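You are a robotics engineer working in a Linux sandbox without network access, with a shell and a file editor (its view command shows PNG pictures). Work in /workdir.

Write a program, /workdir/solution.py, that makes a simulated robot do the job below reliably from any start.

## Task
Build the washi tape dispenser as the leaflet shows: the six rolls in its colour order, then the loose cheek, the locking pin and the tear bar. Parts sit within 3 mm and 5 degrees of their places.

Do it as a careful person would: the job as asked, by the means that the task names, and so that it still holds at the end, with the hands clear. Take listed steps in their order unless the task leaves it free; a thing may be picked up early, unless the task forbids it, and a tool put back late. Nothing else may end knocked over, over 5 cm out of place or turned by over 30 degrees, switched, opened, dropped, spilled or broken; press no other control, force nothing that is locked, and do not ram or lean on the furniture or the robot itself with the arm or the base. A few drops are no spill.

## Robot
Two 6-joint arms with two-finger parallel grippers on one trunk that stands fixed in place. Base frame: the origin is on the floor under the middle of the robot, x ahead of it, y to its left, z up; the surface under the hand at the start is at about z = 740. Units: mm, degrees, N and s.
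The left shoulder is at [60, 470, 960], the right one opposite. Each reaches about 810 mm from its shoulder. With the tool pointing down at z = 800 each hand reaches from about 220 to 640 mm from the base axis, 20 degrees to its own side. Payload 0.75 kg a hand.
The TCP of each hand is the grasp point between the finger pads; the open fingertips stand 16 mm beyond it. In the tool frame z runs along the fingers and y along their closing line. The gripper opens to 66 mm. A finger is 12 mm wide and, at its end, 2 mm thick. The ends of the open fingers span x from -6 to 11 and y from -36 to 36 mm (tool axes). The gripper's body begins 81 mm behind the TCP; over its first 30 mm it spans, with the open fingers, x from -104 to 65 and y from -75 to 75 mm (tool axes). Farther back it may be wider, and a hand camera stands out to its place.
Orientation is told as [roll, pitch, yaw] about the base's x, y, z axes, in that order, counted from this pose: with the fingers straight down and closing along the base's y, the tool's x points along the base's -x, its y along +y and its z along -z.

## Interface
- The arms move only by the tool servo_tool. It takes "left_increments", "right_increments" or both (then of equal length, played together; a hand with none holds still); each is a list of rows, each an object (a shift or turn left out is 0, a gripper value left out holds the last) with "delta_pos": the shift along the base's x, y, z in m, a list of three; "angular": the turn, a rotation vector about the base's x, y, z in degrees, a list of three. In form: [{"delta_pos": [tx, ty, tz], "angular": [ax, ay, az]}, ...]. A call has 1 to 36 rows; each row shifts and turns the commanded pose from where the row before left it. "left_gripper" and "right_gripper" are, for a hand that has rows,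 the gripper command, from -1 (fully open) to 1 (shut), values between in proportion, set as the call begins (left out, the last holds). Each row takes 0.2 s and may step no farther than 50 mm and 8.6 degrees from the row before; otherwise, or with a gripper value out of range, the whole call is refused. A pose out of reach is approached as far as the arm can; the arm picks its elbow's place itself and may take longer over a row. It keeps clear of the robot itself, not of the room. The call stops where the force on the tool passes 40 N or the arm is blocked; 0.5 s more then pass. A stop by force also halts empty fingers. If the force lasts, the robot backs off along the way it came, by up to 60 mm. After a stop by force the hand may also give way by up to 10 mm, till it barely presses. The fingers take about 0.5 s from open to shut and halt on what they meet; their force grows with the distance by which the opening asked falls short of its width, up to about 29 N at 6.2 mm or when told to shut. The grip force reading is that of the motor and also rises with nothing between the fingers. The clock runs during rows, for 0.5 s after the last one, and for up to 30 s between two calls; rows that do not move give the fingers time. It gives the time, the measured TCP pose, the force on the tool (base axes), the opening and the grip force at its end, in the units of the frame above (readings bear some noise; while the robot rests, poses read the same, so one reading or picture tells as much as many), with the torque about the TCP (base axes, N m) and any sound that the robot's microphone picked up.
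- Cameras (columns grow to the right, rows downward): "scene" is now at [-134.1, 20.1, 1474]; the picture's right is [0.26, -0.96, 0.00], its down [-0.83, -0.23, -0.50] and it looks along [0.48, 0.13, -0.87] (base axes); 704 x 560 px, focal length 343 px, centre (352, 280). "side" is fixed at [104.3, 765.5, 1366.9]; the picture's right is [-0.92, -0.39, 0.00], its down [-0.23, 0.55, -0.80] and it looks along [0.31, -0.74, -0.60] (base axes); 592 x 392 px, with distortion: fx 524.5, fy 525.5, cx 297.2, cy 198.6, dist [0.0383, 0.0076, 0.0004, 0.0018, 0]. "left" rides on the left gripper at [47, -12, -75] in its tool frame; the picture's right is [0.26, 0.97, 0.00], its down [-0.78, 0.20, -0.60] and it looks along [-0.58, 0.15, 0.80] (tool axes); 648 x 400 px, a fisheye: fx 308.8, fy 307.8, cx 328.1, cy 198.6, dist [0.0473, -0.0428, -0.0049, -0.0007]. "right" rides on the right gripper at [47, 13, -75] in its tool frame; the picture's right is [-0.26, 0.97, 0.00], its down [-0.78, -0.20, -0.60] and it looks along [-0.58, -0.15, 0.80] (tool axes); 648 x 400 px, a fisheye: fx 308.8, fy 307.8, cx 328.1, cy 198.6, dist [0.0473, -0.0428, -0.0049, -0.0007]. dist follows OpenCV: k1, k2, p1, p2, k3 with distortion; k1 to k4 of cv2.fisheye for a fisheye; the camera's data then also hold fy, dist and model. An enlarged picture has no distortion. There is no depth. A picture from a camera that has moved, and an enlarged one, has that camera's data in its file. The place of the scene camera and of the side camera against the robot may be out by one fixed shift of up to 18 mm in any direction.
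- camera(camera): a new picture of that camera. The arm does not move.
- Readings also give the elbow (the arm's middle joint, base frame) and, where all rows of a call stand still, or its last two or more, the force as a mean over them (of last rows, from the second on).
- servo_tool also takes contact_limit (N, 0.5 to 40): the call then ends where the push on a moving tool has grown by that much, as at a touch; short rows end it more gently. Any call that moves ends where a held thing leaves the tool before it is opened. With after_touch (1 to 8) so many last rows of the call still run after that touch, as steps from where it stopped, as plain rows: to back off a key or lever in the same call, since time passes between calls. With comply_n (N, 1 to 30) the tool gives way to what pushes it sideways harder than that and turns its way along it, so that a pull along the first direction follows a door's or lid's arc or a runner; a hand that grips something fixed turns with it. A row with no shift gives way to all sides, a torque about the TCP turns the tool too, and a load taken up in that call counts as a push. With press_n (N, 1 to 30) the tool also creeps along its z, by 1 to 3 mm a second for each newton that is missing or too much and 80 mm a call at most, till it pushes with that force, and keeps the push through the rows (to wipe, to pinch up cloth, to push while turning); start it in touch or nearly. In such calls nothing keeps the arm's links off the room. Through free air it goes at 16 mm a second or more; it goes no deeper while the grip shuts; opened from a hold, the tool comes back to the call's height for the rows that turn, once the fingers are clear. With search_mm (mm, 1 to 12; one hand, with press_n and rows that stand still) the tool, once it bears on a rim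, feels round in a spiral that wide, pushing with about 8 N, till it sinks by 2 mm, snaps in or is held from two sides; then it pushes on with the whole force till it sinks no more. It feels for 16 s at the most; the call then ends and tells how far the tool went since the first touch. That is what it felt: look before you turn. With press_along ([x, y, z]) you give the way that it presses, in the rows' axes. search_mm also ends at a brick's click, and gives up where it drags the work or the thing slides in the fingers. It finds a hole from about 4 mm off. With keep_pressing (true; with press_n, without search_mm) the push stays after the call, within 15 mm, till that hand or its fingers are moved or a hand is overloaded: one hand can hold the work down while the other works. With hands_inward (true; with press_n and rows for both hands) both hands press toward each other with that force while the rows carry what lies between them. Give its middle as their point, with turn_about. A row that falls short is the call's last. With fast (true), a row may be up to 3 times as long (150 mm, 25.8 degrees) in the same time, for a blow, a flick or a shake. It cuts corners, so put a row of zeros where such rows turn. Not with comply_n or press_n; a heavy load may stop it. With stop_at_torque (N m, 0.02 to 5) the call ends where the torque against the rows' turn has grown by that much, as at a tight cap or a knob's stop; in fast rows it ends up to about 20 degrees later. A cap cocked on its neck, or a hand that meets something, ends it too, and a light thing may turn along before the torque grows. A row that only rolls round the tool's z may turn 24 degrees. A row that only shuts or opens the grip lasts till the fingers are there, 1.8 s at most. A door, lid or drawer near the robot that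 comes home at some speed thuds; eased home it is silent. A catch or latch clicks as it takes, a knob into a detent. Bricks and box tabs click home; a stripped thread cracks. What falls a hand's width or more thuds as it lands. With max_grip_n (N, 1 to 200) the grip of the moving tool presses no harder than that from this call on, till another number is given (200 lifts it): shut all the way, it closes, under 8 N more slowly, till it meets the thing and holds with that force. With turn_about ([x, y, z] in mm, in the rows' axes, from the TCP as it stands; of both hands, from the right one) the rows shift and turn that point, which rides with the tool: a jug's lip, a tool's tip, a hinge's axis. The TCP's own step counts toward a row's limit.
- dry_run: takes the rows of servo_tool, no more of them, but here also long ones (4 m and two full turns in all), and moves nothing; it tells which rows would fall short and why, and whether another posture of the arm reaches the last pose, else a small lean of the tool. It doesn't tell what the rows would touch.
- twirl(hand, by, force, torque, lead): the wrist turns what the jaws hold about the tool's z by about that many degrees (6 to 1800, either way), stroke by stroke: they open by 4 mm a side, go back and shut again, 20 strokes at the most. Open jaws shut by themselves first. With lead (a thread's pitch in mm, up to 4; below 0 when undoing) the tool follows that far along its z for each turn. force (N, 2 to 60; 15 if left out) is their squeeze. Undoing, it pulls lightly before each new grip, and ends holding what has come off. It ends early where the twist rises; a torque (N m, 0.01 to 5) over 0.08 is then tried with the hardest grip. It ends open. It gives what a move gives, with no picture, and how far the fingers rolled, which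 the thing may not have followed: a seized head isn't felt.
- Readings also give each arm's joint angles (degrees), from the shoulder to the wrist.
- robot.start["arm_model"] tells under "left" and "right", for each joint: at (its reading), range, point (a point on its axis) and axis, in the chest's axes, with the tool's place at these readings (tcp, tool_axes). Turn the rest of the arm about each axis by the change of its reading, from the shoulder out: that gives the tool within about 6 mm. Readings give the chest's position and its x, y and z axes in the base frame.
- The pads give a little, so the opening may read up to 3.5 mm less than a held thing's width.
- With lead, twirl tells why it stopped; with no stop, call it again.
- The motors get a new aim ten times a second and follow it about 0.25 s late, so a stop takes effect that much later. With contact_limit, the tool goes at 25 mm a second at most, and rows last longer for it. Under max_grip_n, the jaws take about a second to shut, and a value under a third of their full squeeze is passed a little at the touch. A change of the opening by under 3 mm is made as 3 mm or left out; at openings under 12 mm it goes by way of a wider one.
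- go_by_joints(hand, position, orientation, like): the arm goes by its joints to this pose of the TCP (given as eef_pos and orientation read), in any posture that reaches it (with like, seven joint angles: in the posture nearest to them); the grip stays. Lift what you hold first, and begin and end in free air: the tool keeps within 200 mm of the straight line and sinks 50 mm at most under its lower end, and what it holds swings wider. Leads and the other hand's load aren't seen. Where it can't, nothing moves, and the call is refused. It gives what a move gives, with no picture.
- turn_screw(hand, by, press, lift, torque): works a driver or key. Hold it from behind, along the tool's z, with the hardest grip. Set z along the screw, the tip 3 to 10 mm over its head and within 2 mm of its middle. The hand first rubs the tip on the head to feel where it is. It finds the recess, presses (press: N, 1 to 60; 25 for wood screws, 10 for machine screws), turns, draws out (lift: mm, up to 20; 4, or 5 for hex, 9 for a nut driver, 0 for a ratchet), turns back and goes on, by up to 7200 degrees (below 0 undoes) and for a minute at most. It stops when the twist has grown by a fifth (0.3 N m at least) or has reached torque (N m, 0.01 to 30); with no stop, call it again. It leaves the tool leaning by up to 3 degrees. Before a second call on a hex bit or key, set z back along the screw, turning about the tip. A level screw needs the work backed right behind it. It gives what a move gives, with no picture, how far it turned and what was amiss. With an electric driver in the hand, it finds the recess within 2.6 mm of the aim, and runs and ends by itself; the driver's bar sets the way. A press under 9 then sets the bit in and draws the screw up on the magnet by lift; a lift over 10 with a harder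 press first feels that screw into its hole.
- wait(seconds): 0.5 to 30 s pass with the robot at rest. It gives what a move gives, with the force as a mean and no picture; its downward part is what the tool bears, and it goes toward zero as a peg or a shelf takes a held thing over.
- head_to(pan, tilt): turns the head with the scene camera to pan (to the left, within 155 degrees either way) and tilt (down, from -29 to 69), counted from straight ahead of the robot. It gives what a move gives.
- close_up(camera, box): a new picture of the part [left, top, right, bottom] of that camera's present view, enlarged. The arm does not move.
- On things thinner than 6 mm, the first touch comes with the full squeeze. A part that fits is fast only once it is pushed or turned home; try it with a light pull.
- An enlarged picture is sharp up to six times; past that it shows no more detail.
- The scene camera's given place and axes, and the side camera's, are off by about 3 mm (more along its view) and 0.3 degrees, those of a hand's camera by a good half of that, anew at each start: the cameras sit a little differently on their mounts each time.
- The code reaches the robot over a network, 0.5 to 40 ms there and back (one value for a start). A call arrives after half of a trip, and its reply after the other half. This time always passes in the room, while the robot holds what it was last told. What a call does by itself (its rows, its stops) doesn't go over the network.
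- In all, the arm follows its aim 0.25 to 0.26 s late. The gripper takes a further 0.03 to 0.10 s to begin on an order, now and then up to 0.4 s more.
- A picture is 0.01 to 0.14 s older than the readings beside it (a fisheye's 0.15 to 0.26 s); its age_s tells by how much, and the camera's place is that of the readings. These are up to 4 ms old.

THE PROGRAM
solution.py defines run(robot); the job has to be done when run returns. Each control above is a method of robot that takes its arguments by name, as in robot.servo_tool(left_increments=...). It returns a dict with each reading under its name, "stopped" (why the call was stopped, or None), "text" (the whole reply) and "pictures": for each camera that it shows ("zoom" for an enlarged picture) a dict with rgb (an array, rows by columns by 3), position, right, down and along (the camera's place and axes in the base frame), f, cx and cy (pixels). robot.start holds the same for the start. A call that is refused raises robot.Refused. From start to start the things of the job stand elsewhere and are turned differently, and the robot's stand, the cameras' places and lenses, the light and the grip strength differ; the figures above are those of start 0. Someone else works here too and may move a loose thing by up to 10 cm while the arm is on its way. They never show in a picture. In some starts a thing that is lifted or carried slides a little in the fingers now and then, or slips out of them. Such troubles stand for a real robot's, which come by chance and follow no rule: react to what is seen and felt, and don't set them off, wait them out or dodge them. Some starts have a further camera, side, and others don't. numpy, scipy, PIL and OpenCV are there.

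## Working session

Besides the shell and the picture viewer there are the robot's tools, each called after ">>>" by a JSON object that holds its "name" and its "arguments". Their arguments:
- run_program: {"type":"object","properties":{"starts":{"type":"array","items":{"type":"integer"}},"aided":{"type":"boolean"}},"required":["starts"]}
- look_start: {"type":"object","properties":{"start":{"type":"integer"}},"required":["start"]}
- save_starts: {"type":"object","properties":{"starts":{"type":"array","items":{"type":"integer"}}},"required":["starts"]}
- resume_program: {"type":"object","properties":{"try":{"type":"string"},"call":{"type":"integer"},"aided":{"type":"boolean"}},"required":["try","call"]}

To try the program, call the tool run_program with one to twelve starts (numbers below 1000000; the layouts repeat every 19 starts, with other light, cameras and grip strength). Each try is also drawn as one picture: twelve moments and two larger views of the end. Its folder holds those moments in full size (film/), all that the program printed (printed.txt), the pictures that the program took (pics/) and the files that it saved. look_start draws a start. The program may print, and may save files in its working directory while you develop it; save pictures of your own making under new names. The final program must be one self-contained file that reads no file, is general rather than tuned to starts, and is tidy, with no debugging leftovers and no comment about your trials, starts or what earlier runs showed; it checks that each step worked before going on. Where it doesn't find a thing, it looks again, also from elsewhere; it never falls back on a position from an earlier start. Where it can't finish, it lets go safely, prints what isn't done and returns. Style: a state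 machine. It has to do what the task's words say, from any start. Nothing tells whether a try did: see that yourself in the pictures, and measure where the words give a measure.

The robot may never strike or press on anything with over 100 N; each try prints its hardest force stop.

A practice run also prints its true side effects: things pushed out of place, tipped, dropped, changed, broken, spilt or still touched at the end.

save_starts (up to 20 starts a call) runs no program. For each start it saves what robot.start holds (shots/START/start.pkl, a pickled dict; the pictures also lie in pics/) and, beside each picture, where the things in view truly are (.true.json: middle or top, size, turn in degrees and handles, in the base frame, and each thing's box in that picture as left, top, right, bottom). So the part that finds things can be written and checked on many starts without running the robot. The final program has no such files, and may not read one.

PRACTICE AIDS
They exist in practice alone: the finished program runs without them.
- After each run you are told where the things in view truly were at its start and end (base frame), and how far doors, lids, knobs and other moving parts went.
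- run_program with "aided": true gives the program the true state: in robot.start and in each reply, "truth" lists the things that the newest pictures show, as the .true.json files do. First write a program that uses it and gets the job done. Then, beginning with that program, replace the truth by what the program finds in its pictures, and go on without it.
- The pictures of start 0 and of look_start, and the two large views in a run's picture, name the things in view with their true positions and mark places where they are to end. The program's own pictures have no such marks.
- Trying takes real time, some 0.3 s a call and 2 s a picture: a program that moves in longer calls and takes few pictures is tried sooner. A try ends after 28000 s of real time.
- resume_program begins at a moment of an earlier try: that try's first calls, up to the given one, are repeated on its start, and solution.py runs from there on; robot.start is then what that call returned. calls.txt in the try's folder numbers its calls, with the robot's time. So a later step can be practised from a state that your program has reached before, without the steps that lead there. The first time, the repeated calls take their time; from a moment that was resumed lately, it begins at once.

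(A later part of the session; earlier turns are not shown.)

```bash
cd /workdir && cat src/60_plan.py
```

```text
# ---------------------------------------------------------------- grasps and ways

@dataclass
class Stage:
    """A pose that a carried part passes, how far it may be off across and along its way, and the steps to it.

    always: even a part that is nearly home goes by way of it.
    """
    where: np.ndarray
    across: float = 3.0
    along: float = 3.0
    stride: float = 6.0
    always: bool = False


@dataclass(eq=False)
class Hold:
    """A way to hold a part: the tool's pose in the part's frame, and the openings on the table, in the grip and at the stand."""
    cost: float
    grasp: np.ndarray
    openings: tuple
    arm: Arm = None

    def opening_for(self, part):
        return self.openings[0 if part.parent is None else 2]


@dataclass
class Handling:
    """How a sort of part is taken and set.

    flips and spins: turns that leave it alike; a flip swaps its ends. lift: what frees it from its
    seat. keys: the points that must line up as it goes in. axes: those that must be true in the end.
    play: how far it can lie off in its seat on the stand. halt: how it is set down on the table,
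    if it can be taken up again from there. berth: the more room that the fingers leave as they set it.
    """
    holds: list
    flips: list
    spins: list
    lift: float
    keys: list
    axes: list
    play: list = None
    halt: np.ndarray = None
    berth: float = 0.0


def holds_at(point, axis, leans, yaws, depth, openings, cost=0.0):
    """Holds that lean about the closing line, with the fingertips so far beyond the point."""
    return [Hold(cost + extra, pose(point) @ turn(**{axis: lean}) @ turn(z=yaw) @ DOWN @ shift(-1.5, 0, depth - 15.5), openings)
            for lean in leans for yaw, extra in yaws]


ROLL = Handling(holds_at((3, 0, 0), 'y', range(-40, 41, 10), ((180, 0), (0, 0.4)), 10, (62, 43, 54))
                + holds_at((5.5, 0, 0), 'y', range(-40, 41, 10), ((180, 0), (0, 0.4)), 10, (62, 43, 54), 0.5)
                + holds_at((3, 0, 0), 'y', (50, 58), ((180, 0), (0, 0)), 5, (62, 43, 54), 1),
                [shift(), turn(z=180)], [turn(x=a) for a in range(0, 360, 8)], 12, [(-7.5, 0, 0), (7.5, 0, 0)], [0],
                [2, 0.1, 0.1, 0, 0.7, 0.7], shift(z=22.2))
CHEEK = Handling(holds_at((0, -39, -3), 'x', range(-56, 57, 8), ((-90, 0), (90, 1.5)), 11, (50, 15.5, 28))
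                 + holds_at((0, 19, 14), 'x', range(-56, 57, 8), ((90, 0.5), (-90, 1.5)), 11, (50, 15.5, 28))
                 + holds_at((0, -15, 20), 'x', range(24, 57, 8), ((-90, 1), (90, 2)), 9, (50, 15.5, 28))
                 + holds_at((3, 1.5, 11), 'y', (45, 55), ((180, 0), (0, 0)), 5, (66, 56.5, 66), 3)
                 + holds_at((-3, 1.5, 11), 'y', (-45, -55), ((180, 0), (0, 0)), 5, (66, 56.5, 66), 3),
                 [shift()], [shift()], 8, [(-8, 9, 9), (-8, -9, -9), (8, 0, 0), (0, -30, -44)], [0, 2],
                 [2, 0.2, 0.1, 0.2, 0.3, 0.7], shift(z=44), 1.5)
# Holds in which the hand's camera doesn't see the pin's tip or an end of the bar cost more.
PIN = Handling([hold for leans, depth, cost in (((-14, -22), 5, 0), ((0, -30), 5, 0.6), ((14, 28, 42, -42), 5, 2),
                                                ((48, 56, -48, -56), 3.5, 2))
                for hold in holds_at((0, 0, 84), 'y', leans, ((0, 0),), depth, (44, 14, 30), cost)],
               [shift()], [turn(z=a) for a in range(0, 360, 10)], 30, [(0, 0, 0), (0, 0, 40)], [],
               [1, 1, 0.1, 1, 1, 0], shift(z=3) @ turn(y=86.2) @ shift(z=-46))
BAR = Handling([hold for x, cost in ((-24, 0), (0, 2.5), (20, 3)) for hold in
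                holds_at((x, 0, 26), 'y', range(-40, 41, 10), ((0, 0),), 8, (40, 3.6, 14), cost)],
               [shift(), turn(z=180)], [shift()], 14, [(-60, 0, 6), (60, 0, 6), (0, 0, 26)], [0],
               [2, 0.3, 0.1, 0.5, 0.1, 0.2])
STAND = Handling([replace(hold, grasp=AXLE @ turn(x=a) @ hold.grasp) for a in range(-30, 31, 15) for hold in
                  holds_at((-3, 0, 0), 'y', range(-30, 41, 10), ((180, 0), (0, 0.2)), 10, (56, 26.7, 56))],
                 [shift()], [shift()], 0, [], [])


def roll_route(x):
    """Over the tenon and along the axle, to this place on it."""
    stages = [Stage(AXLE @ shift(88, 0, 46)), Stage(AXLE @ shift(84), 2.0, stride=12), Stage(AXLE @ shift(47), 1.5, stride=8)]
    if x < 15:
        stages.append(Stage(AXLE @ shift(x + 10, 0, -0.4), 1.8, stride=8))
    return stages + [Stage(AXLE @ shift(x, 0, -0.8), 1.8, 1.1)]


# Rolls that follow push the earlier ones inward rather than outward, so the last ones are set a little short.
ROLL_LEADS = (-0.3, -0.3, 0, 0.3, 0.8, 1.0)
CHEEK_ROUTE = [Stage(AXLE @ shift(100, 0, 30)), Stage(AXLE @ shift(83, 0, 0.7), 1.2), Stage(AXLE @ shift(68, 0, 0.3), 1.8),
               Stage(AXLE @ shift(50, 0, 0.3), 1.8), Stage(AXLE @ shift(42, 0, 0.3), 2.2, 1.8)]
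PIN_ROUTE = [Stage(PIN_PLACE @ shift(26, 0, 80)), Stage(PIN_PLACE @ shift(1.5, 0, 64), 1.6),
             Stage(PIN_PLACE @ shift(0.3, 0, 57), 1.1, 1.5), Stage(PIN_PLACE @ shift(z=44), 2.0),
             Stage(PIN_PLACE @ shift(z=22), 2.8, 4.0), Stage(PIN_PLACE @ shift(z=2), 3.5, 6.0)]
BAR_ROUTE = [Stage(BAR_PLACE @ shift(0, -8, 50)), Stage(BAR_PLACE @ shift(z=24), 1.6, stride=9),
             Stage(BAR_PLACE @ shift(z=16), 1.2, 1.5), Stage(BAR_PLACE @ shift(z=8), 1.5, 2.0, always=True),
             Stage(BAR_PLACE @ shift(z=1), 2.2, 5.0)]


def route_down(where):
    """Straight down till the part rests."""
    return [Stage(shift(z=30) @ where, 9, 9), Stage(shift(z=-1) @ where, 9, 9)]


def route_from(where, route):
    """What is left of a route for a part that is some way in already."""
    to_go = lambda start: gap(start, route[-1].where)[0]
    left = [stage for stage in route[1:-1] if stage.always or to_go(stage.where) < to_go(where) - 4]
    return [Stage(pose(where[:3, 3]))] + left + route[-1:]


class Part(Thing):
    """A thing that the hands take, with its place on the stand and the route there."""

    def __init__(self, name, kind, handling, place=None, route=None):
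        super().__init__(name, kind)
        self.handling, self.place, self.route = handling, place, route


@dataclass
class Plan:
    """How a part is held, the turn of its frame that goes with it, and its route in the anchor's frame."""
    cost: float
    hold: Hold = None
    relabel: np.ndarray = None
    route: list = None
    anchor: Node = None


class Planner:
    """Chooses grasps and ways that the arms reach and that touch nothing."""

    LOOK = (70, 30)
    EASE = np.array([10, 8, 33, 15, 12, 20])

    def __init__(self, arms, known, on_table):
        self.arms, self.known, self.on_table = arms, known, on_table
        self.table = Node('table', shift())
        self.snags = []

    def obstacles(self, part):
        return [thing for thing in self.known() if thing is not part]

    def cheapest(self, arm, tools, openings, things, extra=0.0, berth=0.0):
        """Of several sequences of tool poses, the one with the least lean, strain and crowding.

        Poses like those in which a step has failed cost more.
        """
        for snag in self.snags:
            alike = (tools[..., :3, :3] * snag[:3, :3]).sum((-1, -2)) > 1 + 2 * np.cos(np.radians(15))
            extra = extra + 1.2 * (alike & (np.linalg.norm(tools[..., :3, 3] - snag[:3, 3], axis=-1) < 45)).any(1)
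        joints = arm.solve(tools)
        spare, lean = arm.spare(joints), np.degrees(np.arccos(np.clip(-tools[..., 2, 2], -1, 1)))
        costs = ((lean / 30) ** 2 + 4 * (np.maximum(1 - spare / self.EASE, 0) ** 2).sum(-1)).max(1) + extra
        costs[(spare.min((1, 2)) < 0) | (lean.max(1) > 62) | (np.ptp(joints, axis=1).max(1) > 90)] = np.inf
        best = 14.0, None
        for k in np.argsort(costs):
            total = costs[k]
            if total >= best[0]:
                break
            for position, opening in zip(joints[k], openings):
                room = arm.room(position, opening, things) - berth
                total = max(total, np.inf if room < 0 else costs[k] + 2 * max(1 - room / 4, 0) ** 2)
                if total >= best[0]:
                    break
            else:
                best = total, k
        return best

    def taking(self, part, where, holds):
        """For each hold that works on the part lying there: its cost, and the turn of the part's frame for it."""
        handling, things, out = part.handling, self.obstacles(part), {}
        turns = np.array([flip @ spin for flip in handling.flips for spin in handling.spins])
        backs = np.array([shift(z=-back) for back in (0, *self.LOOK)])
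        for hold in holds:
            cost, k = self.cheapest(hold.arm, (where @ turns @ hold.grasp)[:, None] @ backs, [hold.opening_for(part)] * 3, things)
            if k is not None:
                out[hold] = cost, turns[k]
        return out

    def putting(self, part, route, anchor, holds):
        """For each hold that works along the route: its cost, and the route with the part turned to suit."""
        handling, things, out = part.handling, self.obstacles(part), {}
        turns = np.array(handling.spins if len(handling.spins) > 1 else handling.flips)
        stages = anchor.pose @ np.array([stage.where for stage in route[::-1]])
        for hold in holds:
            _, shut, loose = hold.openings
            tools = stages @ (turns @ hold.grasp)[:, None]
            seen = hold.arm.in_view(tools, apply(anchor.pose, anchor.cloud[::7])).min(1) if anchor is not self.table else 1
            tools = np.concatenate([tools[:, :1], tools[:, :1] @ shift(z=-45), tools], axis=1)
            blind = 5 * np.maximum(1 - seen / 0.13, 0) ** 2
            cost, k = self.cheapest(hold.arm, tools, [loose] * 2 + [shut] * len(route), things, blind, handling.berth)
            if k is not None:
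                out[hold] = cost, [replace(stage, where=stage.where @ turns[k]) for stage in route]
        return out

    @staticmethod
    def joined(takes, puts, anchor):
        plans = [Plan(hold.cost + takes[hold][0] + puts[hold][0], hold, takes[hold][1], puts[hold][1], anchor)
                 for hold in takes if hold in puts]
        return min(plans, key=lambda plan: plan.cost, default=Plan(np.inf))

    def holds(self, part):
        return [replace(hold, arm=arm) for arm in self.arms for hold in part.handling.holds]

    def transfer(self, part, where, route, anchor):
        """The best plan to take the part from there along the route."""
        takes = self.taking(part, where, self.holds(part))
        return self.joined(takes, self.putting(part, route, anchor, takes), anchor)

    def free_spots(self, part, rounds=1):
        """Bare places on the table to set a part down; in each round two that both arms reach, and one near each arm."""
        spots = np.array([(x, y, TABLE + 15) for x in range(260, 601, 20) for y in range(-360, 361, 20)], float)
        room = np.min([thing.distance(spots) for thing in self.obstacles(part)], axis=0) - part.radius
        ring = np.insert(circle(part.radius + 35, 8), 2, -15, axis=1)
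        bare = (room > 12) & self.on_table(spots[:, None] + ring).all(1)
        spots, crowding = spots[bare], 2 * np.maximum(50 - room[bare], 0)
        far = np.array([np.linalg.norm(spots[:, :2] - arm.shoulder[:2], axis=1) for arm in self.arms])
        out = []
        for score in (far.max(0), far.max(0), *(np.abs(far - 450) + 0.3 * far[::-1])) * rounds:
            taken = [np.linalg.norm(spots - spot, axis=1) < 35 for spot in out]
            if len(spots):
                out.append(spots[np.argmin(score + crowding + 1000 * np.any(taken, axis=0))])
        return [shift(x, y, TABLE) for x, y, _ in out]

    def plan(self, part, stand, held=None):
        """The best next move for a part: to its place, or to a halt where a better hold can be taken."""
        if part.parent is stand:
            return self.transfer(part, part.pose, route_from(part.local, part.route), stand)
        holds = self.holds(part)
        takes = {held: (0.0, shift())} if held else self.taking(part, part.pose, holds)
        best = self.joined(takes, self.putting(part, part.route, stand, takes), stand)
        if part.handling is ROLL and best.cost > 3:
            x = min(part.place[0, 3] + 28, 29)
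            first = self.joined(takes, self.putting(part, roll_route(x), stand, takes), stand)
            there = AXLE @ shift(x, 0, -1.7)
            cost = 2 + first.cost + self.transfer(part, stand.pose @ there, route_from(there, part.route), stand).cost
            best = replace(first, cost=cost) if cost < best.cost else best
        if part.handling.halt is not None and best.cost > 8:
            puts = self.putting(part, part.route, stand, holds)
            for rounds, count in ((1, 12), (4, 40)):
                firsts, seconds = (sorted(found, key=lambda hold: hold.cost + found[hold][0])[:count] for found in (takes, puts))
                for spot, yaw in itertools.product(self.free_spots(part, rounds), range(0, int(part.kind.period), 30)):
                    there = spot @ turn(z=yaw) @ part.handling.halt
                    cost = 7 + self.joined(self.taking(part, there, seconds), puts, stand).cost
                    if cost < best.cost:
                        first = self.joined(takes, self.putting(part, route_down(there), self.table, firsts), self.table)
                        best = replace(first, cost=cost + first.cost) if cost + first.cost < best.cost else best
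                if best.cost < 13:
                    break
        return best

    def setting_down(self, part, held):
        """The best plan to set a held part on the table as it hangs."""
        hanging = pose(-part.pose[:3, :3] @ part.middle, part.pose[:3, :3])
        hanging[2, 3] -= apply(hanging, part.mesh.points)[:, 2].min()
        takes = {held: (0.0, shift())}
        routes = [route_down(spot @ turn(z=yaw) @ hanging) for spot in self.free_spots(part) for yaw in range(0, 360, 45)]
        return min((self.joined(takes, self.putting(part, route, self.table, takes), self.table) for route in routes),
                   key=lambda plan: plan.cost, default=Plan(np.inf))

    def handy_spot(self, stand):
        """Where to draw the stand, unturned, so that both arms reach the end of its axle with ease."""
        things = self.obstacles(stand)
        outline = np.vstack([stand.cloud[::3], apply(AXLE @ shift(88), box_points((0, 0, -5), (10, 40, 36), 0, 15))])
        rim = box_points((0, 0, 0), (102, 64, 0), 0, 15)

        def room(where):
            return min(thing.distance(apply(where, outline)).min() for thing in things)

        def crowding(where):
            return np.interp(room(where), (0, 22, 45), (70, 12, 0))

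        def spans(where):
            return [np.linalg.norm(apply(where, point)[:2] - arm.shoulder[:2])
                    for arm in self.arms for point in ((88, 7, 0), (30, -32, 0))]

        def reach(where):
            return max(spans(where)) + 0.2 * np.mean(spans(where)) + 0.12 * gap(stand.pose, where)[0]

        if max(spans(stand.pose)) < 615:
            return None
        start = min(room(stand.pose) - 2, 14)
        best = reach(stand.pose) + crowding(stand.pose) - 25, None
        spots = [pose((x, y, TABLE), stand.pose[:3, :3]) for x in range(300, 541, 15) for y in range(-120, 121, 15)]
        for where in sorted(spots, key=reach):
            if reach(where) > best[0]:
                break
            way = [changed(stand.pose, change(stand.pose, where) * share) for share in np.linspace(0.1, 1, 10)]
            cost = reach(where) + crowding(where)
            if cost < best[0] and self.on_table(apply(where, rim)).all() and all(room(step) > start for step in way):
                best = cost, where
        return best[1]

    def path(self, arm, goal):
        """Joint readings that lead to a tool pose, as low as is safely clear of everything."""
        ends, things = np.array([arm.tool.pose, goal]), self.obstacles(arm.held)
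        inward = np.array([unit((arm.shoulder - end[:3, 3]) * (1, 1, 0)) for end in ends])

        def room(joints):
            least = arm.room(joints, arm.opening, things)
            if arm.held:
                least = min(least, clearance(apply(arm.tool_at(joints) @ arm.grip.local @ arm.held.local, arm.held.cloud), 0.0, things))
            return least

        first, last = arm.joints, arm.solve(goal)
        if arm.spare(last).min() < -2:
            raise Trouble(f'the {arm.name} arm cannot reach there')
        rooms = np.array([room(first), room(last)])
        away = lambda joints: np.linalg.norm(ends[:, :3, 3] - arm.tool_at(joints)[:3, 3], axis=1)
        detours = sorted(itertools.product(range(0, 331, 30), (0, 50, 130)), key=lambda pair: pair[0] + 2 * pair[1])
        for margin, (rise, pull) in itertools.product((20, 11, 4), detours):
            vias = ends.copy()
            vias[:, 2, 3] = np.maximum(ends[:, 2, 3], ends[:, 2, 3].min() + rise)
            vias[:, :3, 3] += pull * inward
            corners = np.vstack([first, arm.solve(vias), last])
            if arm.spare(corners[1:3]).min() < -2:
                continue
            path = [first]
            for a, b in zip(corners, corners[1:]):
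                count = int(np.ceil(np.linalg.norm((b - a) / (2.2, 2.2, 3, 5, 4, 6)) - 0.01))
                path += [a + (b - a) * k / count for k in range(1, count + 1)]
            if all(room(joints) > min(margin, *(rooms - 1.5 + margin / 80 * away(joints))) for joints in path):
                return path[1:] or [last]
        raise Trouble(f'the {arm.name} arm has no free way')
```

```bash
cd /workdir && cat src/40_world.py src/27_parts.py
```

```text
# ---------------------------------------------------------------- what lies where

class Trouble(Exception):
    """A step has not worked out."""


class Thing(Node):
    def __init__(self, name, kind):
        super().__init__(name, None, None, kind.mesh)
        self.kind = kind
        points = kind.mesh.points
        self.middle = (points.min(0) + points.max(0)) / 2
        self.radius = np.linalg.norm(points - self.middle, axis=1).max()
        self.cloud = np.vstack([box_points(*block, 9) for block in kind.blocks])

    @property
    def centre(self):
        return apply(self.pose, self.middle)

    def slack(self, far=2.0):
        """How far the thing may be from where it is thought to rest."""
        if self.parent is not None:
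            return [far, far / 2, far / 2, 1.5, 1.5, 1.5]
        tilt = self.kind.wobble
        return [far, far, tilt / 2, tilt, tilt, far]

    def distance(self, points, where=None):
        """Distance of points from the thing; below zero inside it."""
        local, out = apply(inv(self.pose if where is None else where), points), np.inf
        for centre, half, rounding in self.kind.blocks:
            q = np.abs(local - centre) - half
            across = np.hypot(*np.maximum(q[:, 1:] + rounding, 0).T) + np.minimum(q[:, 1:].max(1) + rounding, 0) - rounding
            out = np.minimum(out, np.hypot(np.maximum(q[:, 0], 0), np.maximum(across, 0))
                             + np.minimum(np.maximum(q[:, 0], across), 0))
        return out


def box_points(centre, half, rounding, step):
    """Points on the skin of a box whose edges along x are rounded."""
    grid = np.stack(np.meshgrid(*[np.linspace(-1, 1, int(2 * h / step) + 2) for h in half]), -1).reshape(-1, 3)
    points = grid[np.abs(grid).max(1) == 1] * half
    core = np.clip(points[:, 1:], rounding - np.array(half[1:]), np.array(half[1:]) - rounding)
    out = points[:, 1:] - core
    points[:, 1:] = core + out * np.minimum(1, rounding / (np.linalg.norm(out, axis=1, keepdims=True) + 1e-9))
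    return points + centre


def clearance(points, margins, things):
    """The least room that the points have beyond their margins, against the things and the table."""
    least = (points[:, 2] - TABLE - margins).min()
    margins = np.broadcast_to(margins, len(points))
    for thing in things:
        near = np.linalg.norm(points - thing.centre, axis=1) < thing.radius + margins + 30
        if near.any():
            least = min(least, (thing.distance(points[near]) - margins[near]).min())
    return min(least, 30.0)


class Head:
    """The scene camera: finds things anywhere on the table."""

    def __init__(self, robot, things):
        self.robot, self.things = robot, things
        self.mount = Node('head', shift())
        self.camera = Node('scene', shift(), self.mount)
        self.white, self.whole, self.views, self.wide = None, None, [], None
        self.error = np.zeros(6)

    def aim(self, pan, tilt):
        self.robot.head_to(pan=pan, tilt=tilt)
        picture = self.robot.camera(camera='scene')['pictures']['scene']
        given = camera_pose(picture)
        self.given = pose(given[:3, 3])
        self.mount.local, self.camera.local = changed(self.given, self.error), pose(rotation=given[:3, :3])
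        self.whole = View(picture, self.camera, self.white)
        self.white = self.whole.white
        self.forget()

    def forget(self):
        """Something has moved, so the pictures at hand are stale."""
        self.views, self.wide = [], None

    def known(self):
        return [thing for thing in self.things if thing.located]

    def enlarged(self, points):
        pixels, size = self.whole.project(points), self.whole.size
        half = np.clip((np.ptp(pixels, axis=0) / size).max(), 1 / 6, 1) * size / 2
        middle = np.clip((pixels.min(0) + pixels.max(0)) / 2, half, size - half)
        box = [int(round(n)) for n in np.r_[middle - half, middle + half]]
        return View(self.robot.close_up(camera='scene', box=box)['pictures']['zoom'], self.camera, self.white)

    def overview(self):
        if self.wide is None:
            self.wide = self.enlarged([(200, 520, TABLE), (200, -520, TABLE), (900, 0, 1050)])
        return self.wide

    def view_of(self, point, radius):
        """An enlarged picture that holds this ball."""
        ball = point + radius * np.vstack([np.eye(3), -np.eye(3)])
        for view in self.views:
            pixels = view.project(ball)
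            if (pixels > 0).all() and (pixels < view.size).all():
                return view
        self.views.append(self.enlarged(point + (ball - point) * 1.15))
        return self.views[-1]

    def sightings(self, thing):
        """Spots on the table where unexplained patches of the thing's material show, best first."""
        view, material = self.overview(), thing.kind.material
        others = [other for other in self.known() if other is not thing]
        _, paint, owner = view.render(others)
        sheet = np.isin(owner, [k for k, other in enumerate(others) if other.name == 'leaflet'])
        told = cv2.dilate(np.uint8((paint == material) | sheet), np.ones((5, 5), np.uint8))
        patch = cv2.morphologyEx(np.uint8((view.share[material] > 0.4) & (told == 0)), cv2.MORPH_CLOSE, np.ones((3, 3), np.uint8))
        _, _, stats, centres = cv2.connectedComponentsWithStats(patch)
        height = apply(thing.kind.lies[0], thing.middle)[2]
        spots, found = view.on_level(centres[1:], TABLE + height), []
        plain = cv2.blur(view.share[GREY], (61, 61))
        for spot, pixel, area in zip(spots, centres[1:].astype(int), stats[1:, cv2.CC_STAT_AREA]):
            size = area * (np.linalg.norm(spot - self.camera.pose[:3, 3]) / view.f / thing.radius) ** 2
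            if area >= 6 and 120 < spot[0] < 950 and abs(spot[1]) < 750:
                found.append((abs(np.log(size / 0.8)) - 3 * plain[pixel[1], pixel[0]], spot))
        return [spot for _, spot in sorted(found, key=lambda item: item[0])]

    def guesses(self, thing, view, spot, lies, limit):
        """The likeliest resting poses near a spot, by the match of outline and materials."""
        things, found = [other for other in self.known() if other is not thing] + [thing], []
        for lie in lies:
            round_ = np.ptp(apply(lie, thing.mesh.points), axis=0)
            period = 1 if abs(round_[0] - round_[1]) < 1 else thing.kind.period
            for yaw in np.arange(0, period, 15 if thing.radius < 60 else 10):
                where = shift(z=TABLE) @ turn(z=yaw) @ lie
                centre = apply(where, thing.middle)
                where[:2, 3] += (view.on_level(view.project(spot), centre[2]) - centre)[:2]
                thing.put(where)
                step, gain = view.best_shift(things, [thing], limit)
                found.append((gain, pose(view.on_level(view.project(thing.centre) + step, centre[2]) - thing.centre) @ where))
        return [where for gain, where in sorted(found, key=lambda item: -item[0])[:4] if gain > 0]

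    def settle(self, thing, view, far=6.0, reaches=(18, 10, 5, 3)):
        """Fits one loose thing; tells how well and over what length its outline is borne out."""
        wanted = [other for other in self.known() if other.rides_on(thing)]
        return Fit([view], self.known(), wanted, {thing: thing.slack(far)}, reaches).support(thing)

    def borne(self, thing):
        """Whether the thing rests on the table or on a holder, as far as the holders are known."""
        points = apply(thing.pose, thing.cloud)
        holders = [other for other in self.things if other.kind.material == WALNUT]
        return points[:, 2].min() < TABLE + 2.5 or any(not other.located or other.distance(points).min() < 3 for other in holders)

    def find(self, thing):
        """Looks for a loose thing where it last was, then all over the table."""
        best = thing.kind.proof, None
        if thing.located and thing.parent is None:
            share, length = self.settle(thing, self.view_of(thing.centre, thing.radius + 15), 2.0, (8, 5, 3))
            if share > thing.kind.proof + 0.07 and length > 80:
                return True
            best = max(best, (share * min(length / 120, 1), thing.local), key=lambda item: item[0])
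        thing.put(None)
        spots = self.sightings(thing)[:5]
        for lies, spot in itertools.product((thing.kind.lies[:1], thing.kind.lies[1:]), spots):
            view = self.view_of(spot, thing.radius + 30)
            for where in self.guesses(thing, view, spot, lies, 110):
                thing.put(where)
                share, length = self.settle(thing, view)
                if share * min(length / 120, 1) > best[0] and self.borne(thing):
                    best = share * min(length / 120, 1), thing.local
            if best[0] > thing.kind.proof + 0.12:
                break
        thing.put(best[1])
        return thing.located

    def level(self):
        """Sets the camera's height and tilt by the known sizes of all that rests on the table."""
        loose = [thing for thing in self.known() if thing.kind.material != GREY and thing.parent is None]
        free = {self.mount: [0, 0, 12, 0.3, 0.3, 0], **{thing: thing.slack(20) for thing in loose}}
        Fit(self.views, self.known(), loose, free, (9, 5, 3), {self.mount: self.given})
        self.error = change(self.given, self.mount.local)

    def free_table(self, points):
        """Which of these points on the table plane do lie on the table."""
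        view = self.overview()
        deck = [thing for thing in self.known() if thing.name == 'deck']
        standing, hidden = (cv2.dilate(np.uint8(view.render(things)[2] >= 0), np.ones((13, 13), np.uint8)) > 0
                            for things in ([thing for thing in self.known() if thing not in deck], deck))
        bare = ((cv2.blur(view.share[GREY], (3, 3)) > 0.5) | standing) & ~hidden
        bare = cv2.erode(np.uint8(bare), np.ones((5, 5), np.uint8))
        u, v = np.moveaxis(np.clip(view.project(points), 0, view.size - 1).astype(int), -1, 0)
        return bare[v, u] > 0


class Leaflet:
    """The sheet on its easel: a title over four by three panels, of which 2 to 7 each add a roll."""

    CORNERS = np.array([(x, y) for y in (273, 186, 99) for x in (-200, -100, 0, 100)], float)
    INK = np.vstack([[(x, 288) for x in range(-180, 121, 30)], CORNERS[1:7] + (64, -54), CORNERS[1:7] + (88, -9),
                     [(-175, 213), (-150, 206), (-125, 206), (20, 44), (45, 54), (50, 35), (75, 31)],
                     [(x, y) for x in (112, 150, 190) for y in (28, 69)]])
    PAPER = np.vstack([CORNERS[:11] + (50, -9), CORNERS[:11] + (32, -7), CORNERS[[0, 7, 8, 9, 10]] + (14, -81),
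                       CORNERS[:8] + (90, -30), [(150, 288), (175, 288), (125, 15), (175, 15), (182, 83)]])

    def __init__(self, head, thing):
        self.head, self.thing = head, thing

    @staticmethod
    def on_sheet(points):
        return apply(SHEET, np.insert(np.asarray(points, float), 2, 0, axis=-1))

    def contrast(self, view, guesses, blur):
        """For each (x, y, yaw): how much darker the picture is at the sheet's ink than at its paper."""
        shade = cv2.GaussianBlur(view.tone[..., 2], (0, 0), blur * view.f / 1000).clip(-1.0, 0.0)
        marks, out = self.on_sheet(np.vstack([self.INK, self.PAPER])), np.zeros(len(guesses))
        for yaw in np.unique(guesses[:, 2]):
            rows = guesses[:, 2] == yaw
            points = apply(turn(z=yaw), marks) + np.insert(guesses[rows, :2], 2, TABLE, axis=1)[:, None]
            seen = cv2.remap(shade, np.float32(view.project(points)), None, cv2.INTER_LINEAR, None, cv2.BORDER_CONSTANT, -0.4)
            ink, paper = seen[:, :len(self.INK)], seen[:, len(self.INK):]
            out[rows] = paper.mean(1) - ink.mean(1) - paper.std(1) / 2
        return out

    def search(self, view, around, spans, steps, blur):
        axes = [middle + np.arange(-span, span + 0.1, step) for middle, span, step in zip(around, spans, steps)]
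        guesses = np.stack(np.meshgrid(*axes), -1).reshape(-1, 3)
        scores = self.contrast(view, guesses, blur)
        return guesses[scores.argmax()], scores.max()

    def find(self):
        view = self.head.overview()
        best, _ = self.search(view, (620, 50, -90), (280, 500, 80), (8, 8, 5), 5)
        best, score = self.search(view, best, (12, 12, 6), (2, 2, 1), 2)
        self.thing.put(shift(best[0], best[1], TABLE) @ turn(z=best[2]) if score > 0.3 else None)
        return score > 0.3

    def read(self):
        """The rolls' colours in the order of the panels, or None where they can't be told."""
        where = self.thing.pose
        view = self.head.enlarged(apply(where, self.on_sheet([(x, y) for x in (-220, 220) for y in (-10, 310)])))
        best, _ = self.search(view, (where[0, 3], where[1, 3], yaw_of(where)), (10, 10, 3), (1, 1, 0.5), 2)
        self.thing.put(shift(best[0], best[1], TABLE) @ turn(z=best[2]))
        patches = [np.mgrid[78:99, -20:1].reshape(2, -1).T, np.mgrid[55:76, -70:-38].reshape(2, -1).T]
        votes = []
        for corner in self.CORNERS[1:7]:
            pixels = view.project(apply(self.thing.pose, self.on_sheet(corner + np.vstack(patches))))
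            u, v = np.clip(pixels, 0, view.size - 1).astype(int).T
            votes.append(view.share[-len(COLOURS):, v, u].mean(1))
        order = [COLOURS[k] for k in np.argmax(votes, 1)]
        return order if len(set(order)) == len(COLOURS) and np.max(votes, 1).min() > 0.03 else None


# ---------------------------------------------------------------- the things of the job

TABLE = 740.0
# The stand's x runs along the axle from the fixed cheek to the tenon; the slots lie toward -y.
AXLE = shift(0, 7, 56)
ROLL_PLACES = [AXLE @ shift(x, 0, -1.7) for x in -51.8 + 15.71 * np.arange(6)]
CHEEK_PLACE, PIN_PLACE, BAR_PLACE = AXLE @ shift(43), shift(55.2, 7, 12), shift(-12.5, -32, 44)
CHEEK_OUTLINE = rounded([(-50, -44, 0), (30, -44, 0), (30, 28, 11.6), (-24.1, 28, 7.9), (-28, 6, 0), (-36.3, 6, 1.9),
                         (-36.3, -6, 0), (-41.7, -6, 0), (-41.7, 6, 1.9), (-50, 6, 1.9)])
SHEET = turn(x=62)


@dataclass(eq=False)
class Kind:
    """What is known of a sort of thing.

    blocks: (centre, half size, rounding about x) of the room it takes. lies: how it can rest, above
    the table. period: the turn about the vertical that leaves it alike. wobble: its tilt at rest.
    proof: the share of its outline that a picture must bear out.
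    """
    mesh: Mesh
    blocks: list
    material: int
    lies: list
    period: float = 360.0
    wobble: float = 0.1
    proof: float = 0.68


def stand_kind():
    at = AXLE[:3, 3]
    plate = [(z, oblong(87.5 - cut, 49 - cut, 3.8 - cut))
             for z, cut in ((0, 3.5), (1.05, 1.05), (3.5, 0), (8.5, 0), (10.95, 1.05), (12, 3.5))]
    mesh = Mesh(solid(2, plate, TEAL), solid(0, [(-76, CHEEK_OUTLINE), (-60, CHEEK_OUTLINE)], WOOD, at),
                lathe(0, [(-60, 13.6), (32, 13.6), (35, 10.6)], WOOD, at),
                solid(0, [(x, oblong(h, h, 0.8)) for x, h in ((35, 9.1), (67.5, 9.1), (70, 6.6))], WOOD, at),
                lathe(2, [(8, 3.65), (9.15, 3.65)], WALNUT, at + (55.2, 0, 0)))
    blocks = [((0, 0, 6), (87.5, 49, 6), 0), ((-68, 9, 48), (8, 28, 36), 8), ((-68, -31, 37), (8, 12, 25), 0),
              ((-12.5, 7, 56), (47.5, 13.5, 13.5), 13.5), ((52.5, 7, 56), (17.5, 9, 9), 0)]
    return Kind(mesh, blocks, TEAL, [shift()])


def roll_kind(colour):
    paint = MATERIALS.index(colour)
    section = [(-7.5, 15.35), (-7.5, 16.3), (-7.5, 22.2), (7.5, 22.2), (7.5, 16.3), (7.5, 15.35)]
    mesh = Mesh(lathe(0, section, [GREY, paint, paint, paint, GREY, GREY], closed=True))
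    lies = [shift(z=27), shift(z=22.2), shift(z=7.5) @ turn(y=-90)]
    return Kind(mesh, [((0, 0, 0), (7.5, 22, 22), 22)], paint, lies, 180, 1.0)


def cheek_kind():
    hole = [(-9.6, -44), (-9.6, -9.6), (-9.6, 9.6), (9.6, 9.6), (9.6, -9.6), (-9.6, -9.6), (-9.6, -44)]
    outline = np.vstack([CHEEK_OUTLINE[:1], hole, CHEEK_OUTLINE[1:]])
    lies = [shift(z=44), shift(z=8) @ turn(y=90), shift(z=8) @ turn(y=-90), shift(z=30) @ turn(x=-90)]
    return Kind(Mesh(solid(0, [(-8, outline), (8, outline)], WOOD)),
                [((0, 2, -8), (8, 28, 36), 8), ((0, -38, -19), (8, 12, 25), 0)], WOOD, lies)


def pin_kind():
    mesh = Mesh(lathe(2, [(0, 0.9), (1.1, 2.2), (3.6, 2.95), (76.5, 2.95)], BRASS),
                lathe(2, [(76.5, 8), (89, 8), (90.2, 7.75), (91.1, 7.1), (91.75, 6.2), (92, 5)], WALNUT),
                tips=lambda x, y, z: z < 4)
    return Kind(mesh, [((0, 0, 38), (3, 3, 38), 0), ((0, 0, 84), (8, 8, 8), 0)], BRASS,
                [shift(z=4), shift(z=3) @ turn(y=86.2)], 360, 1.5)


def bar_kind():
    outline = np.array([(-69, 32), (-69, 6), (-45, 6), (-45, 0), (45, 0), (45, 6), (69, 6), (69, 32)], float)
    return Kind(Mesh(solid(1, [(-2, outline), (2, outline)], BRASS), graze=0.2, tips=lambda x, y, z: (abs(x) > 68) & (z > 31)),
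                [((0, 0, 19), (69, 2, 13), 0), ((0, 0, 3), (45, 2, 3), 0)], BRASS,
                [shift(z=20), shift(z=2) @ turn(x=90)], 360, 1.0)


def rest_kind():
    half = np.array([(26, 0), (26, 4.6), (21.5, 4.6), (21.5, 10), (13.4, 10), (13.4, 4.6)])
    outline = np.vstack([half, half[::-1] * (-1, 1)])
    return Kind(Mesh(solid(0, [(-85, outline), (85, outline)], WALNUT)),
                [((0, 0, 2.5), (85, 26, 2.5), 0), ((0, 0, 5), (85, 21.5, 5), 0)], WALNUT, [shift()], 180, proof=0.55)


def block_kind():
    return Kind(Mesh(cuboid((195, 44, 26), WALNUT, (0, 0, 13))), [((0, 0, 13), (97.5, 22, 13), 0)], WALNUT,
                [shift()], 180, proof=0.5)


def leaflet_kind():
    outline = np.array([(0, 0), (193, 0), (141, 265)], float)
    blocks = [((0, 100 + z * 0.27, z), (210, 95 - z * 0.27 + 5, 10), 0) for z in range(10, 271, 20)]
    return Kind(Mesh(solid(0, [(-210, outline), (210, outline)], GREY)), blocks, GREY, [shift()])


def deck_kind():
    """The robot's own plate, which reaches over the near edge of the table."""
    return Kind(Mesh(cuboid((300, 1100, 20), BLACK, (0, 0, 0))), [((0, 0, 0), (150, 550, 10), 0)], GREY, [shift()])
```

```bash
cd /workdir && cat src/50_arm.py src/10_geom.py
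```

```text
# ---------------------------------------------------------------- an arm

DOWN = turn(y=180)
# Sections of a finger in tool axes: z, x from and to, y from and to (counted from the pad).
FINGER = np.array([(15.5, -3, 8, 0, 2.5), (-10, -11, 12.5, 0, 12.5), (-35, -19, 17, 6, 22), (-40, -22, 27, 5, 28),
                   (-70, -22, 24, 6, 28)])
PALM = np.vstack([box_points(centre, half, 0, 18) for centre, half in (
    ((0, 0, -90.5), (35, 75, 20.5)), ((-67, 0, -108), (37, 23, 27)), ((47.5, 0, -82.5), (17.5, 25, 17.5)),
    ((0, 0, -170), (35, 30, 60)))])


def finger_mesh(side):
    return Mesh(solid(2, [(z, np.array([(a, c), (b, c), (b, d), (a, d)]) * (1, side)) for z, a, b, c, d in FINGER], BLACK))


def finger_points():
    points = []
    for z in np.r_[15.5:-20:-3.5, -25:-71:-7.5]:
        a, b, c, d = (np.interp(-z, -FINGER[:, 0], column) for column in FINGER.T[1:])
        points += [(x, y, z) for x in (a, (a + b) / 2, b) for y in (c, d)]
    return np.array(points)


class Arm:
    """One arm with its hand camera.

    The joint readings are off by unknown amounts, which a Kalman filter learns from the hand camera:
    bias holds six joint offsets, a shift, and a six-fold remainder that fades as the hand moves on.
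    The joints are soft and stick, so each command leads by their droop, by their play along the way
    they are to go, and by a share of the misses so far.
    """

    UPPER, FOREARM, HAND = (59.55, 0, 300), 300.0, 199.7
    LOW, HIGH = np.array([-170, -98, 25, -165, 12, -169]), np.array([170, 68.5, 168, 165, 122, 169])
    STILL = np.array([0.025, 0.025, 0.03, 0.06, 0.06, 0.1])
    PLAY, SLUGGISH = np.array([0.14, 0.84, 0.28, 0.14, 0.15, 0.15]), np.array([0.04, 0.12, 0.3, 0.08, 0.12, 0.06])
    REMAINDER = np.array([1.5, 1.5, 1.5, 0.5, 0.5, 0.5])
    UNKNOWN = np.diag(np.r_[0.8, 1.2, 2.5, 3, 2.5, 3, 7, 7, 2, REMAINDER] ** 2)
    PAD = finger_points()
    PUSH = 8.0

    def __init__(self, robot, name):
        side = 1 if name == 'left' else -1
        self.robot, self.name = robot, name
        self.shoulder = np.array(robot.start['chest position']) + (60, 470 * side, 0)
        self.signs = np.array([-side, 1, 1, -side, 1, -side])
        self.home = shift(290, 450 * side, 1030) @ DOWN
        self.tool = Node(name, shift())
        self.camera = Node('camera', shift(), self.tool)
        self.fingers = [Node('finger', shift(), self.tool, finger_mesh(s)) for s in (1, -1)]
        self.grip, self.settled, self.held, self.white = Node('grip', shift(), self.tool), shift(), None, None
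        self.bias = np.zeros(15)
        self.spread = self.UNKNOWN.copy()
        self.note(robot.start)
        self.camera.local = inv(self.frames(self.joints)[-1]) @ camera_pose(robot.start['pictures'][name])
        self.aim = pose(self.frames(self.joints)[-1][:3, 3], DOWN[:3, :3])
        self.lead = self.free_lead = np.r_[self.droop(self.aim)[:3], 0, 0, 0]
        self.learn(self.sensitivity()[:3], np.zeros(3), np.full(3, 9.0))

    # kinematics

    def frames(self, joints):
        """The frame after each joint, and the tool's."""
        out, t = [], pose(self.shoulder)
        for k, offset in enumerate((0, 0, self.UPPER, (0, 0, self.FOREARM), 0, 0)):
            t = t @ pose(offset, rot((0, joints[k], 0) if k in (1, 2, 4) else (0, 0, joints[k])))
            out.append(t)
        return out + [t @ shift(z=self.HAND)]

    def jacobian(self, joints):
        *frames, tool = self.frames(joints)
        axes = np.array([frame[:3, 1 if k in (1, 2, 4) else 2] for k, frame in enumerate(frames)])
        levers = tool[:3, 3] - np.array(frames)[:, :3, 3]
        return np.hstack([np.radians(np.cross(axes, levers)), axes]).T

    def tool_at(self, joints):
        """Where the tool truly is at these joint readings."""
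        return changed(self.frames(joints + self.bias[:6])[-1], self.bias[9:] + np.r_[self.bias[6:9], 0, 0, 0])

    def solve(self, tools):
        """The joint readings that put the tool at these true poses; not a number where none do."""
        tools = np.asarray(tools)
        axes = rot(-self.bias[12:]) @ tools[..., :3, :3]
        wrist = tools[..., :3, 3] - self.bias[6:9] - self.bias[9:12] - self.HAND * axes[..., 2] - self.shoulder
        x, y, z = np.moveaxis(wrist, -1, 0)
        upper, bend = np.hypot(*self.UPPER[::2]), np.arctan2(*self.UPPER[::2])
        cosine = (x * x + y * y + z * z - upper ** 2 - self.FOREARM ** 2) / (2 * upper * self.FOREARM)
        elbow, waist = np.arccos(np.where(np.abs(cosine) < 1, cosine, np.nan)), np.arctan2(y, x)
        lift = np.arctan2(np.hypot(x, y), z) - np.arctan2(self.FOREARM * np.sin(elbow), upper + self.FOREARM * np.cos(elbow))
        cw, sw, cp, sp = np.cos(waist), np.sin(waist), np.cos(lift + elbow), np.sin(lift + elbow)
        forearm = np.moveaxis(np.array([[cw * cp, sw * cp, -sp], [-sw, cw, 0 * cw], [cw * sp, sw * sp, cp]]), (0, 1), (-2, -1))
        m = np.moveaxis(forearm @ axes, (-2, -1), (0, 1))
        joints = [waist, lift - bend, elbow + bend, np.arctan2(m[1, 2], m[0, 2]), np.arccos(np.clip(m[2, 2], -1, 1)),
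                  np.arctan2(m[2, 1], -m[2, 0])]
        return np.degrees(np.stack(joints, -1)) - self.bias[:6]

    def spare(self, joints):
        """Degrees left to the nearer limit of each joint."""
        return np.nan_to_num(np.minimum(joints - self.LOW, self.HIGH - joints), nan=-99)

    def room(self, joints, opening, things):
        """The least clearance of hand and forearm at these joint readings."""
        tool, elbow = self.tool_at(joints), self.frames(joints + self.bias[:6])[2][:3, 3]
        finger = self.PAD + (0, opening / 2, 0)
        points = np.vstack([apply(tool, np.vstack([finger, finger * (1, -1, 1), PALM])),
                            np.linspace(apply(tool, (0, 0, -self.HAND)), elbow, 8)])
        return clearance(points, np.repeat([1.0, 7.0, 50.0], [2 * len(finger), len(PALM), 8]), things)

    def in_view(self, tools, points):
        """For each of these tool poses, the share of the points that the camera has in view beyond the fingers."""
        cameras = tools @ self.camera.local
        right, down, along = np.moveaxis((points - cameras[..., None, :3, 3]) @ cameras[..., :3, :3], -1, 0)
        return ((np.abs(right) < 0.9 * along) & (np.abs(down + 0.5 * along) < 0.4 * along)).mean(-1)

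    # what the readings and the camera tell

    def note(self, reply):
        angles = np.delete(reply[self.name + '_joint angles'], 2) * self.signs
        turned = Rotation.from_euler('xyz', reply[self.name + '_orientation'], degrees=True).as_matrix()
        miss = change(self.frames(angles)[-1], pose(reply[self.name + '_eef_pos'], turned) @ DOWN)
        rows = np.vstack([np.eye(6), self.jacobian(angles)])
        self.joints = angles + np.linalg.lstsq(rows, np.r_[np.zeros(6), miss], rcond=None)[0]
        self.opening = reply[self.name + '_gripper_width']
        self.tool.local = self.tool_at(self.joints)
        for finger, side in zip(self.fingers, (1, -1)):
            finger.local = shift(y=side * self.opening / 2)

    def sensitivity(self):
        return np.hstack([self.jacobian(self.joints + self.bias[:6]), np.eye(6, 3), np.eye(6)])

    def doubt(self):
        """How far the tool may be from where it is thought to be."""
        rows = self.sensitivity()
        return np.sqrt(np.diag(rows @ self.spread @ rows.T) + np.repeat([0.7, 0.3], 3) ** 2)

    def learn(self, rows, miss, noise):
        gain = self.spread @ rows.T @ np.linalg.inv(rows @ self.spread @ rows.T + np.diag(noise ** 2))
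        self.bias += gain @ miss
        self.spread -= gain @ rows @ self.spread

    def mistrust(self):
        """What was learned may have come from a thing that had been moved."""
        self.spread += self.UNKNOWN / 3

    def seen_at(self, where, doubt):
        self.learn(self.sensitivity(), change(self.tool_at(self.joints), where), doubt + np.repeat([0.5, 0.15], 3))
        self.bias[9:] += change(self.tool_at(self.joints), where)
        self.tool.local = self.tool_at(self.joints)

    def picture(self):
        """The hand camera's pictures are late, so the arm first comes to rest."""
        time.sleep(0.4)
        picture = self.robot.close_up(camera=self.name, box=[124, 0, 524, 400])['pictures']['zoom']
        self.camera.local = inv(self.frames(self.joints)[-1]) @ camera_pose(picture)
        view = View(picture, self.camera, self.white)
        self.white = view.white
        return view

    # moving

    def droop(self, tool):
        """How the tool hangs below its command and tips out of it."""
        out = (tool[:3, 3] - self.shoulder) * (1, 1, 0)
        return np.r_[0, 0, -0.04 * np.linalg.norm(out), 0.0036 * np.cross((0, 0, 1), out) - 0.74 * tool[:3, 1]]

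    def command(self, aims, opening=None):
        """Sends the command through these joint positions."""
        rows, before = [], self.tool.local
        for aim in aims:
            aim = self.frames(aim)[-1]
            aim = changed(aim, self.lead - self.droop(aim))
            step = change(self.aim, aim)
            count = int(max(gap(self.aim, aim) / (45, 8))) + 1
            rows += [{'delta_pos': (step[:3] / count / 1000).tolist(), 'angular': (step[3:] / count).tolist()}] * count
            self.aim = aim
        grip = {} if opening is None else {self.name + '_gripper': float(np.clip(1 - opening / 33, -1, 1))}
        for first in range(0, len(rows), 36):
            reply = self.robot.servo_tool(**{self.name + '_increments': rows[first:first + 36]}, **grip)
            self.note(reply)
            if reply['stopped']:
                self.aim = self.frames(self.joints)[-1]
                break
        keep = np.exp(-np.linalg.norm(change(before, self.tool.local) / np.repeat([200, 60], 3)))
        fade = np.r_[np.ones(9), np.full(6, keep)]
        self.bias *= fade
        self.spread = self.spread * np.outer(fade, fade) + np.diag((1 - fade ** 2) * np.r_[np.zeros(9), self.REMAINDER ** 2])
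        self.tool.local = self.tool_at(self.joints)
        if reply['stopped']:
            raise Trouble(f"the {self.name} arm stopped: {reply['stopped']}")

    def follow(self, path, gain=0.8, most=8.0, opening=None):
        """Runs through these joint readings, then leads by a share of the miss more, up to most mm."""
        if self.spare(np.array(path)).min() < -2:
            raise Trouble(f'the {self.name} arm cannot reach there')
        aims, at, way = [], self.joints, np.zeros(6)
        for joints in path:
            step = np.abs(joints - at)
            at, way = np.where(step > self.STILL, joints, at), np.where(step > self.STILL, np.sign(joints - at), way)
            play = self.PLAY + self.SLUGGISH * np.minimum(step, 1) + (0, 0.47 * np.sin(np.radians(joints[1])), 0, 0, 0, 0)
            aims += [joints + way * play] if aims else [self.joints + way * play, joints + way * play]
        self.command(aims + aims[-1:], opening)
        miss = change(self.frames(self.joints)[-1], self.frames(path[-1])[-1])
        self.lead = self.lead + miss * min(gain, most / (np.linalg.norm(miss[:3]) + 1e-6))

    def travel(self, path, gain=0.8, opening=None):
        """Follows a path through free air, and keeps the lead that the arm needs there."""
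        self.follow(path, gain, opening=opening)
        self.free_lead = self.lead

    def straight(self, goal, stride):
        """Poses on the straight way from the tool to the goal."""
        start = self.tool.pose
        count = int(max(gap(start, goal) / (stride, stride / 3))) + 1
        return [changed(start, change(start, goal) * k / count) for k in range(1, count + 1)]

    def go(self, goal, within=1.5):
        """Goes straight to a pose through free air."""
        for _ in range(4):
            self.travel(self.solve(self.straight(goal, 12)), 0.6)
            if (gap(self.tool.pose, goal) < (within, within / 2)).all():
                break

    def feel(self, goal, stride, within=0.9, tries=4):
        """Goes to a pose in short steps, with a few newtons at most. Tells whether nothing held it up."""
        way = self.straight(goal, stride)
        for where in way:
            lags, lead = [], self.lead
            for _ in range(tries):
                self.follow([self.solve(where)], 0.3, 1.0)
                extra = self.lead - self.free_lead
                self.lead = self.free_lead + extra * min(1, self.PUSH / (np.linalg.norm(extra[:3]) + 1e-6))
                lags.append(change(self.tool.pose, where)[:3])
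                if np.linalg.norm(lags[-1]) < (within if where is way[-1] else 2.2):
                    break
            if np.linalg.norm([*lags, np.mean(lags, axis=0)], axis=1).min() > 2.2:
                self.lead = lead
                self.rest()
                return False
        return True

    def drag(self, goal):
        """Draws something heavy to a pose: the command runs ahead till the load follows."""
        way = self.straight(goal, 8)
        for where in way + way[-1:] * 4:
            self.follow([self.solve(where)], 0.5, 4.0)
            if gap(self.tool.pose, goal)[0] < 6 or gap(self.tool.pose, where)[0] > 30:
                break

    def take(self, part, grasp, seat):
        """The part rides between the fingers, which have centred it and set it square when the tool was at seat."""
        off = change(shift(), inv(seat) @ part.pose @ grasp)
        self.grip.local = self.settled = changed(shift(), off * (1, 0, 1, 0, 1, 0))
        self.held, part.parent, part.local = part, self.grip, inv(grasp)

    def rest(self, opening=None, rows=2):
        """Takes the lead off the command, so that the arm stays without pressing, and sets the fingers."""
        self.command([self.joints] * rows, opening)


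"""Builds the washi tape dispenser: six rolls in the leaflet's order, cheek, pin and tear bar.

Every part has a small polygon model. Models are fitted to enlarged pictures, first of the head
camera to find things, then of the hand cameras to set a held part against the stand. Lengths are
in mm, angles in degrees, poses are 4x4 matrices in the base frame.
"""
import itertools
import time
from collections import Counter
from dataclasses import dataclass, replace

import cv2
import numpy as np
from scipy.spatial.transform import Rotation


# ---------------------------------------------------------------- poses

def unit(v):
    return np.asarray(v, float) / (np.linalg.norm(v) + 1e-12)


def rot(vector):
    """Rotation matrix of a rotation vector in degrees."""
    return cv2.Rodrigues(np.radians(np.asarray(vector, float)))[0]


def rotvec(matrix):
    return Rotation.from_matrix(matrix[:3, :3]).as_rotvec(degrees=True)


def pose(position=(0, 0, 0), rotation=None):
    out = np.eye(4)
    out[:3, 3] = position
    if rotation is not None:
        out[:3, :3] = rotation
    return out


def shift(x=0.0, y=0.0, z=0.0):
    return pose((x, y, z))


def turn(x=0.0, y=0.0, z=0.0):
    return pose(rotation=rot((x, y, z)))


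def inv(t):
    return pose(-t[:3, :3].T @ t[:3, 3], t[:3, :3].T)


def apply(t, points):
    return np.asarray(points, float) @ t[:3, :3].T + t[:3, 3]


def change(a, b):
    """The step from one pose to another as six numbers: shift, then rotation vector."""
    return np.r_[b[:3, 3] - a[:3, 3], rotvec(b[:3, :3] @ a[:3, :3].T)]


def changed(a, step):
    return pose(a[:3, 3] + step[:3], rot(step[3:]) @ a[:3, :3])


def gap(a, b):
    """Distance and angle between two poses."""
    return np.linalg.norm(change(a, b).reshape(2, 3), axis=1)


def yaw_of(t):
    return np.degrees(np.arctan2(t[1, 0], t[0, 0]))


def angle(a, b):
    return np.degrees(np.arccos(np.clip(unit(a) @ unit(b), -1, 1)))


def swing(a, b):
    """The smallest rotation that takes direction a to direction b."""
    return rot(unit(np.cross(a, b)) * angle(a, b))
```

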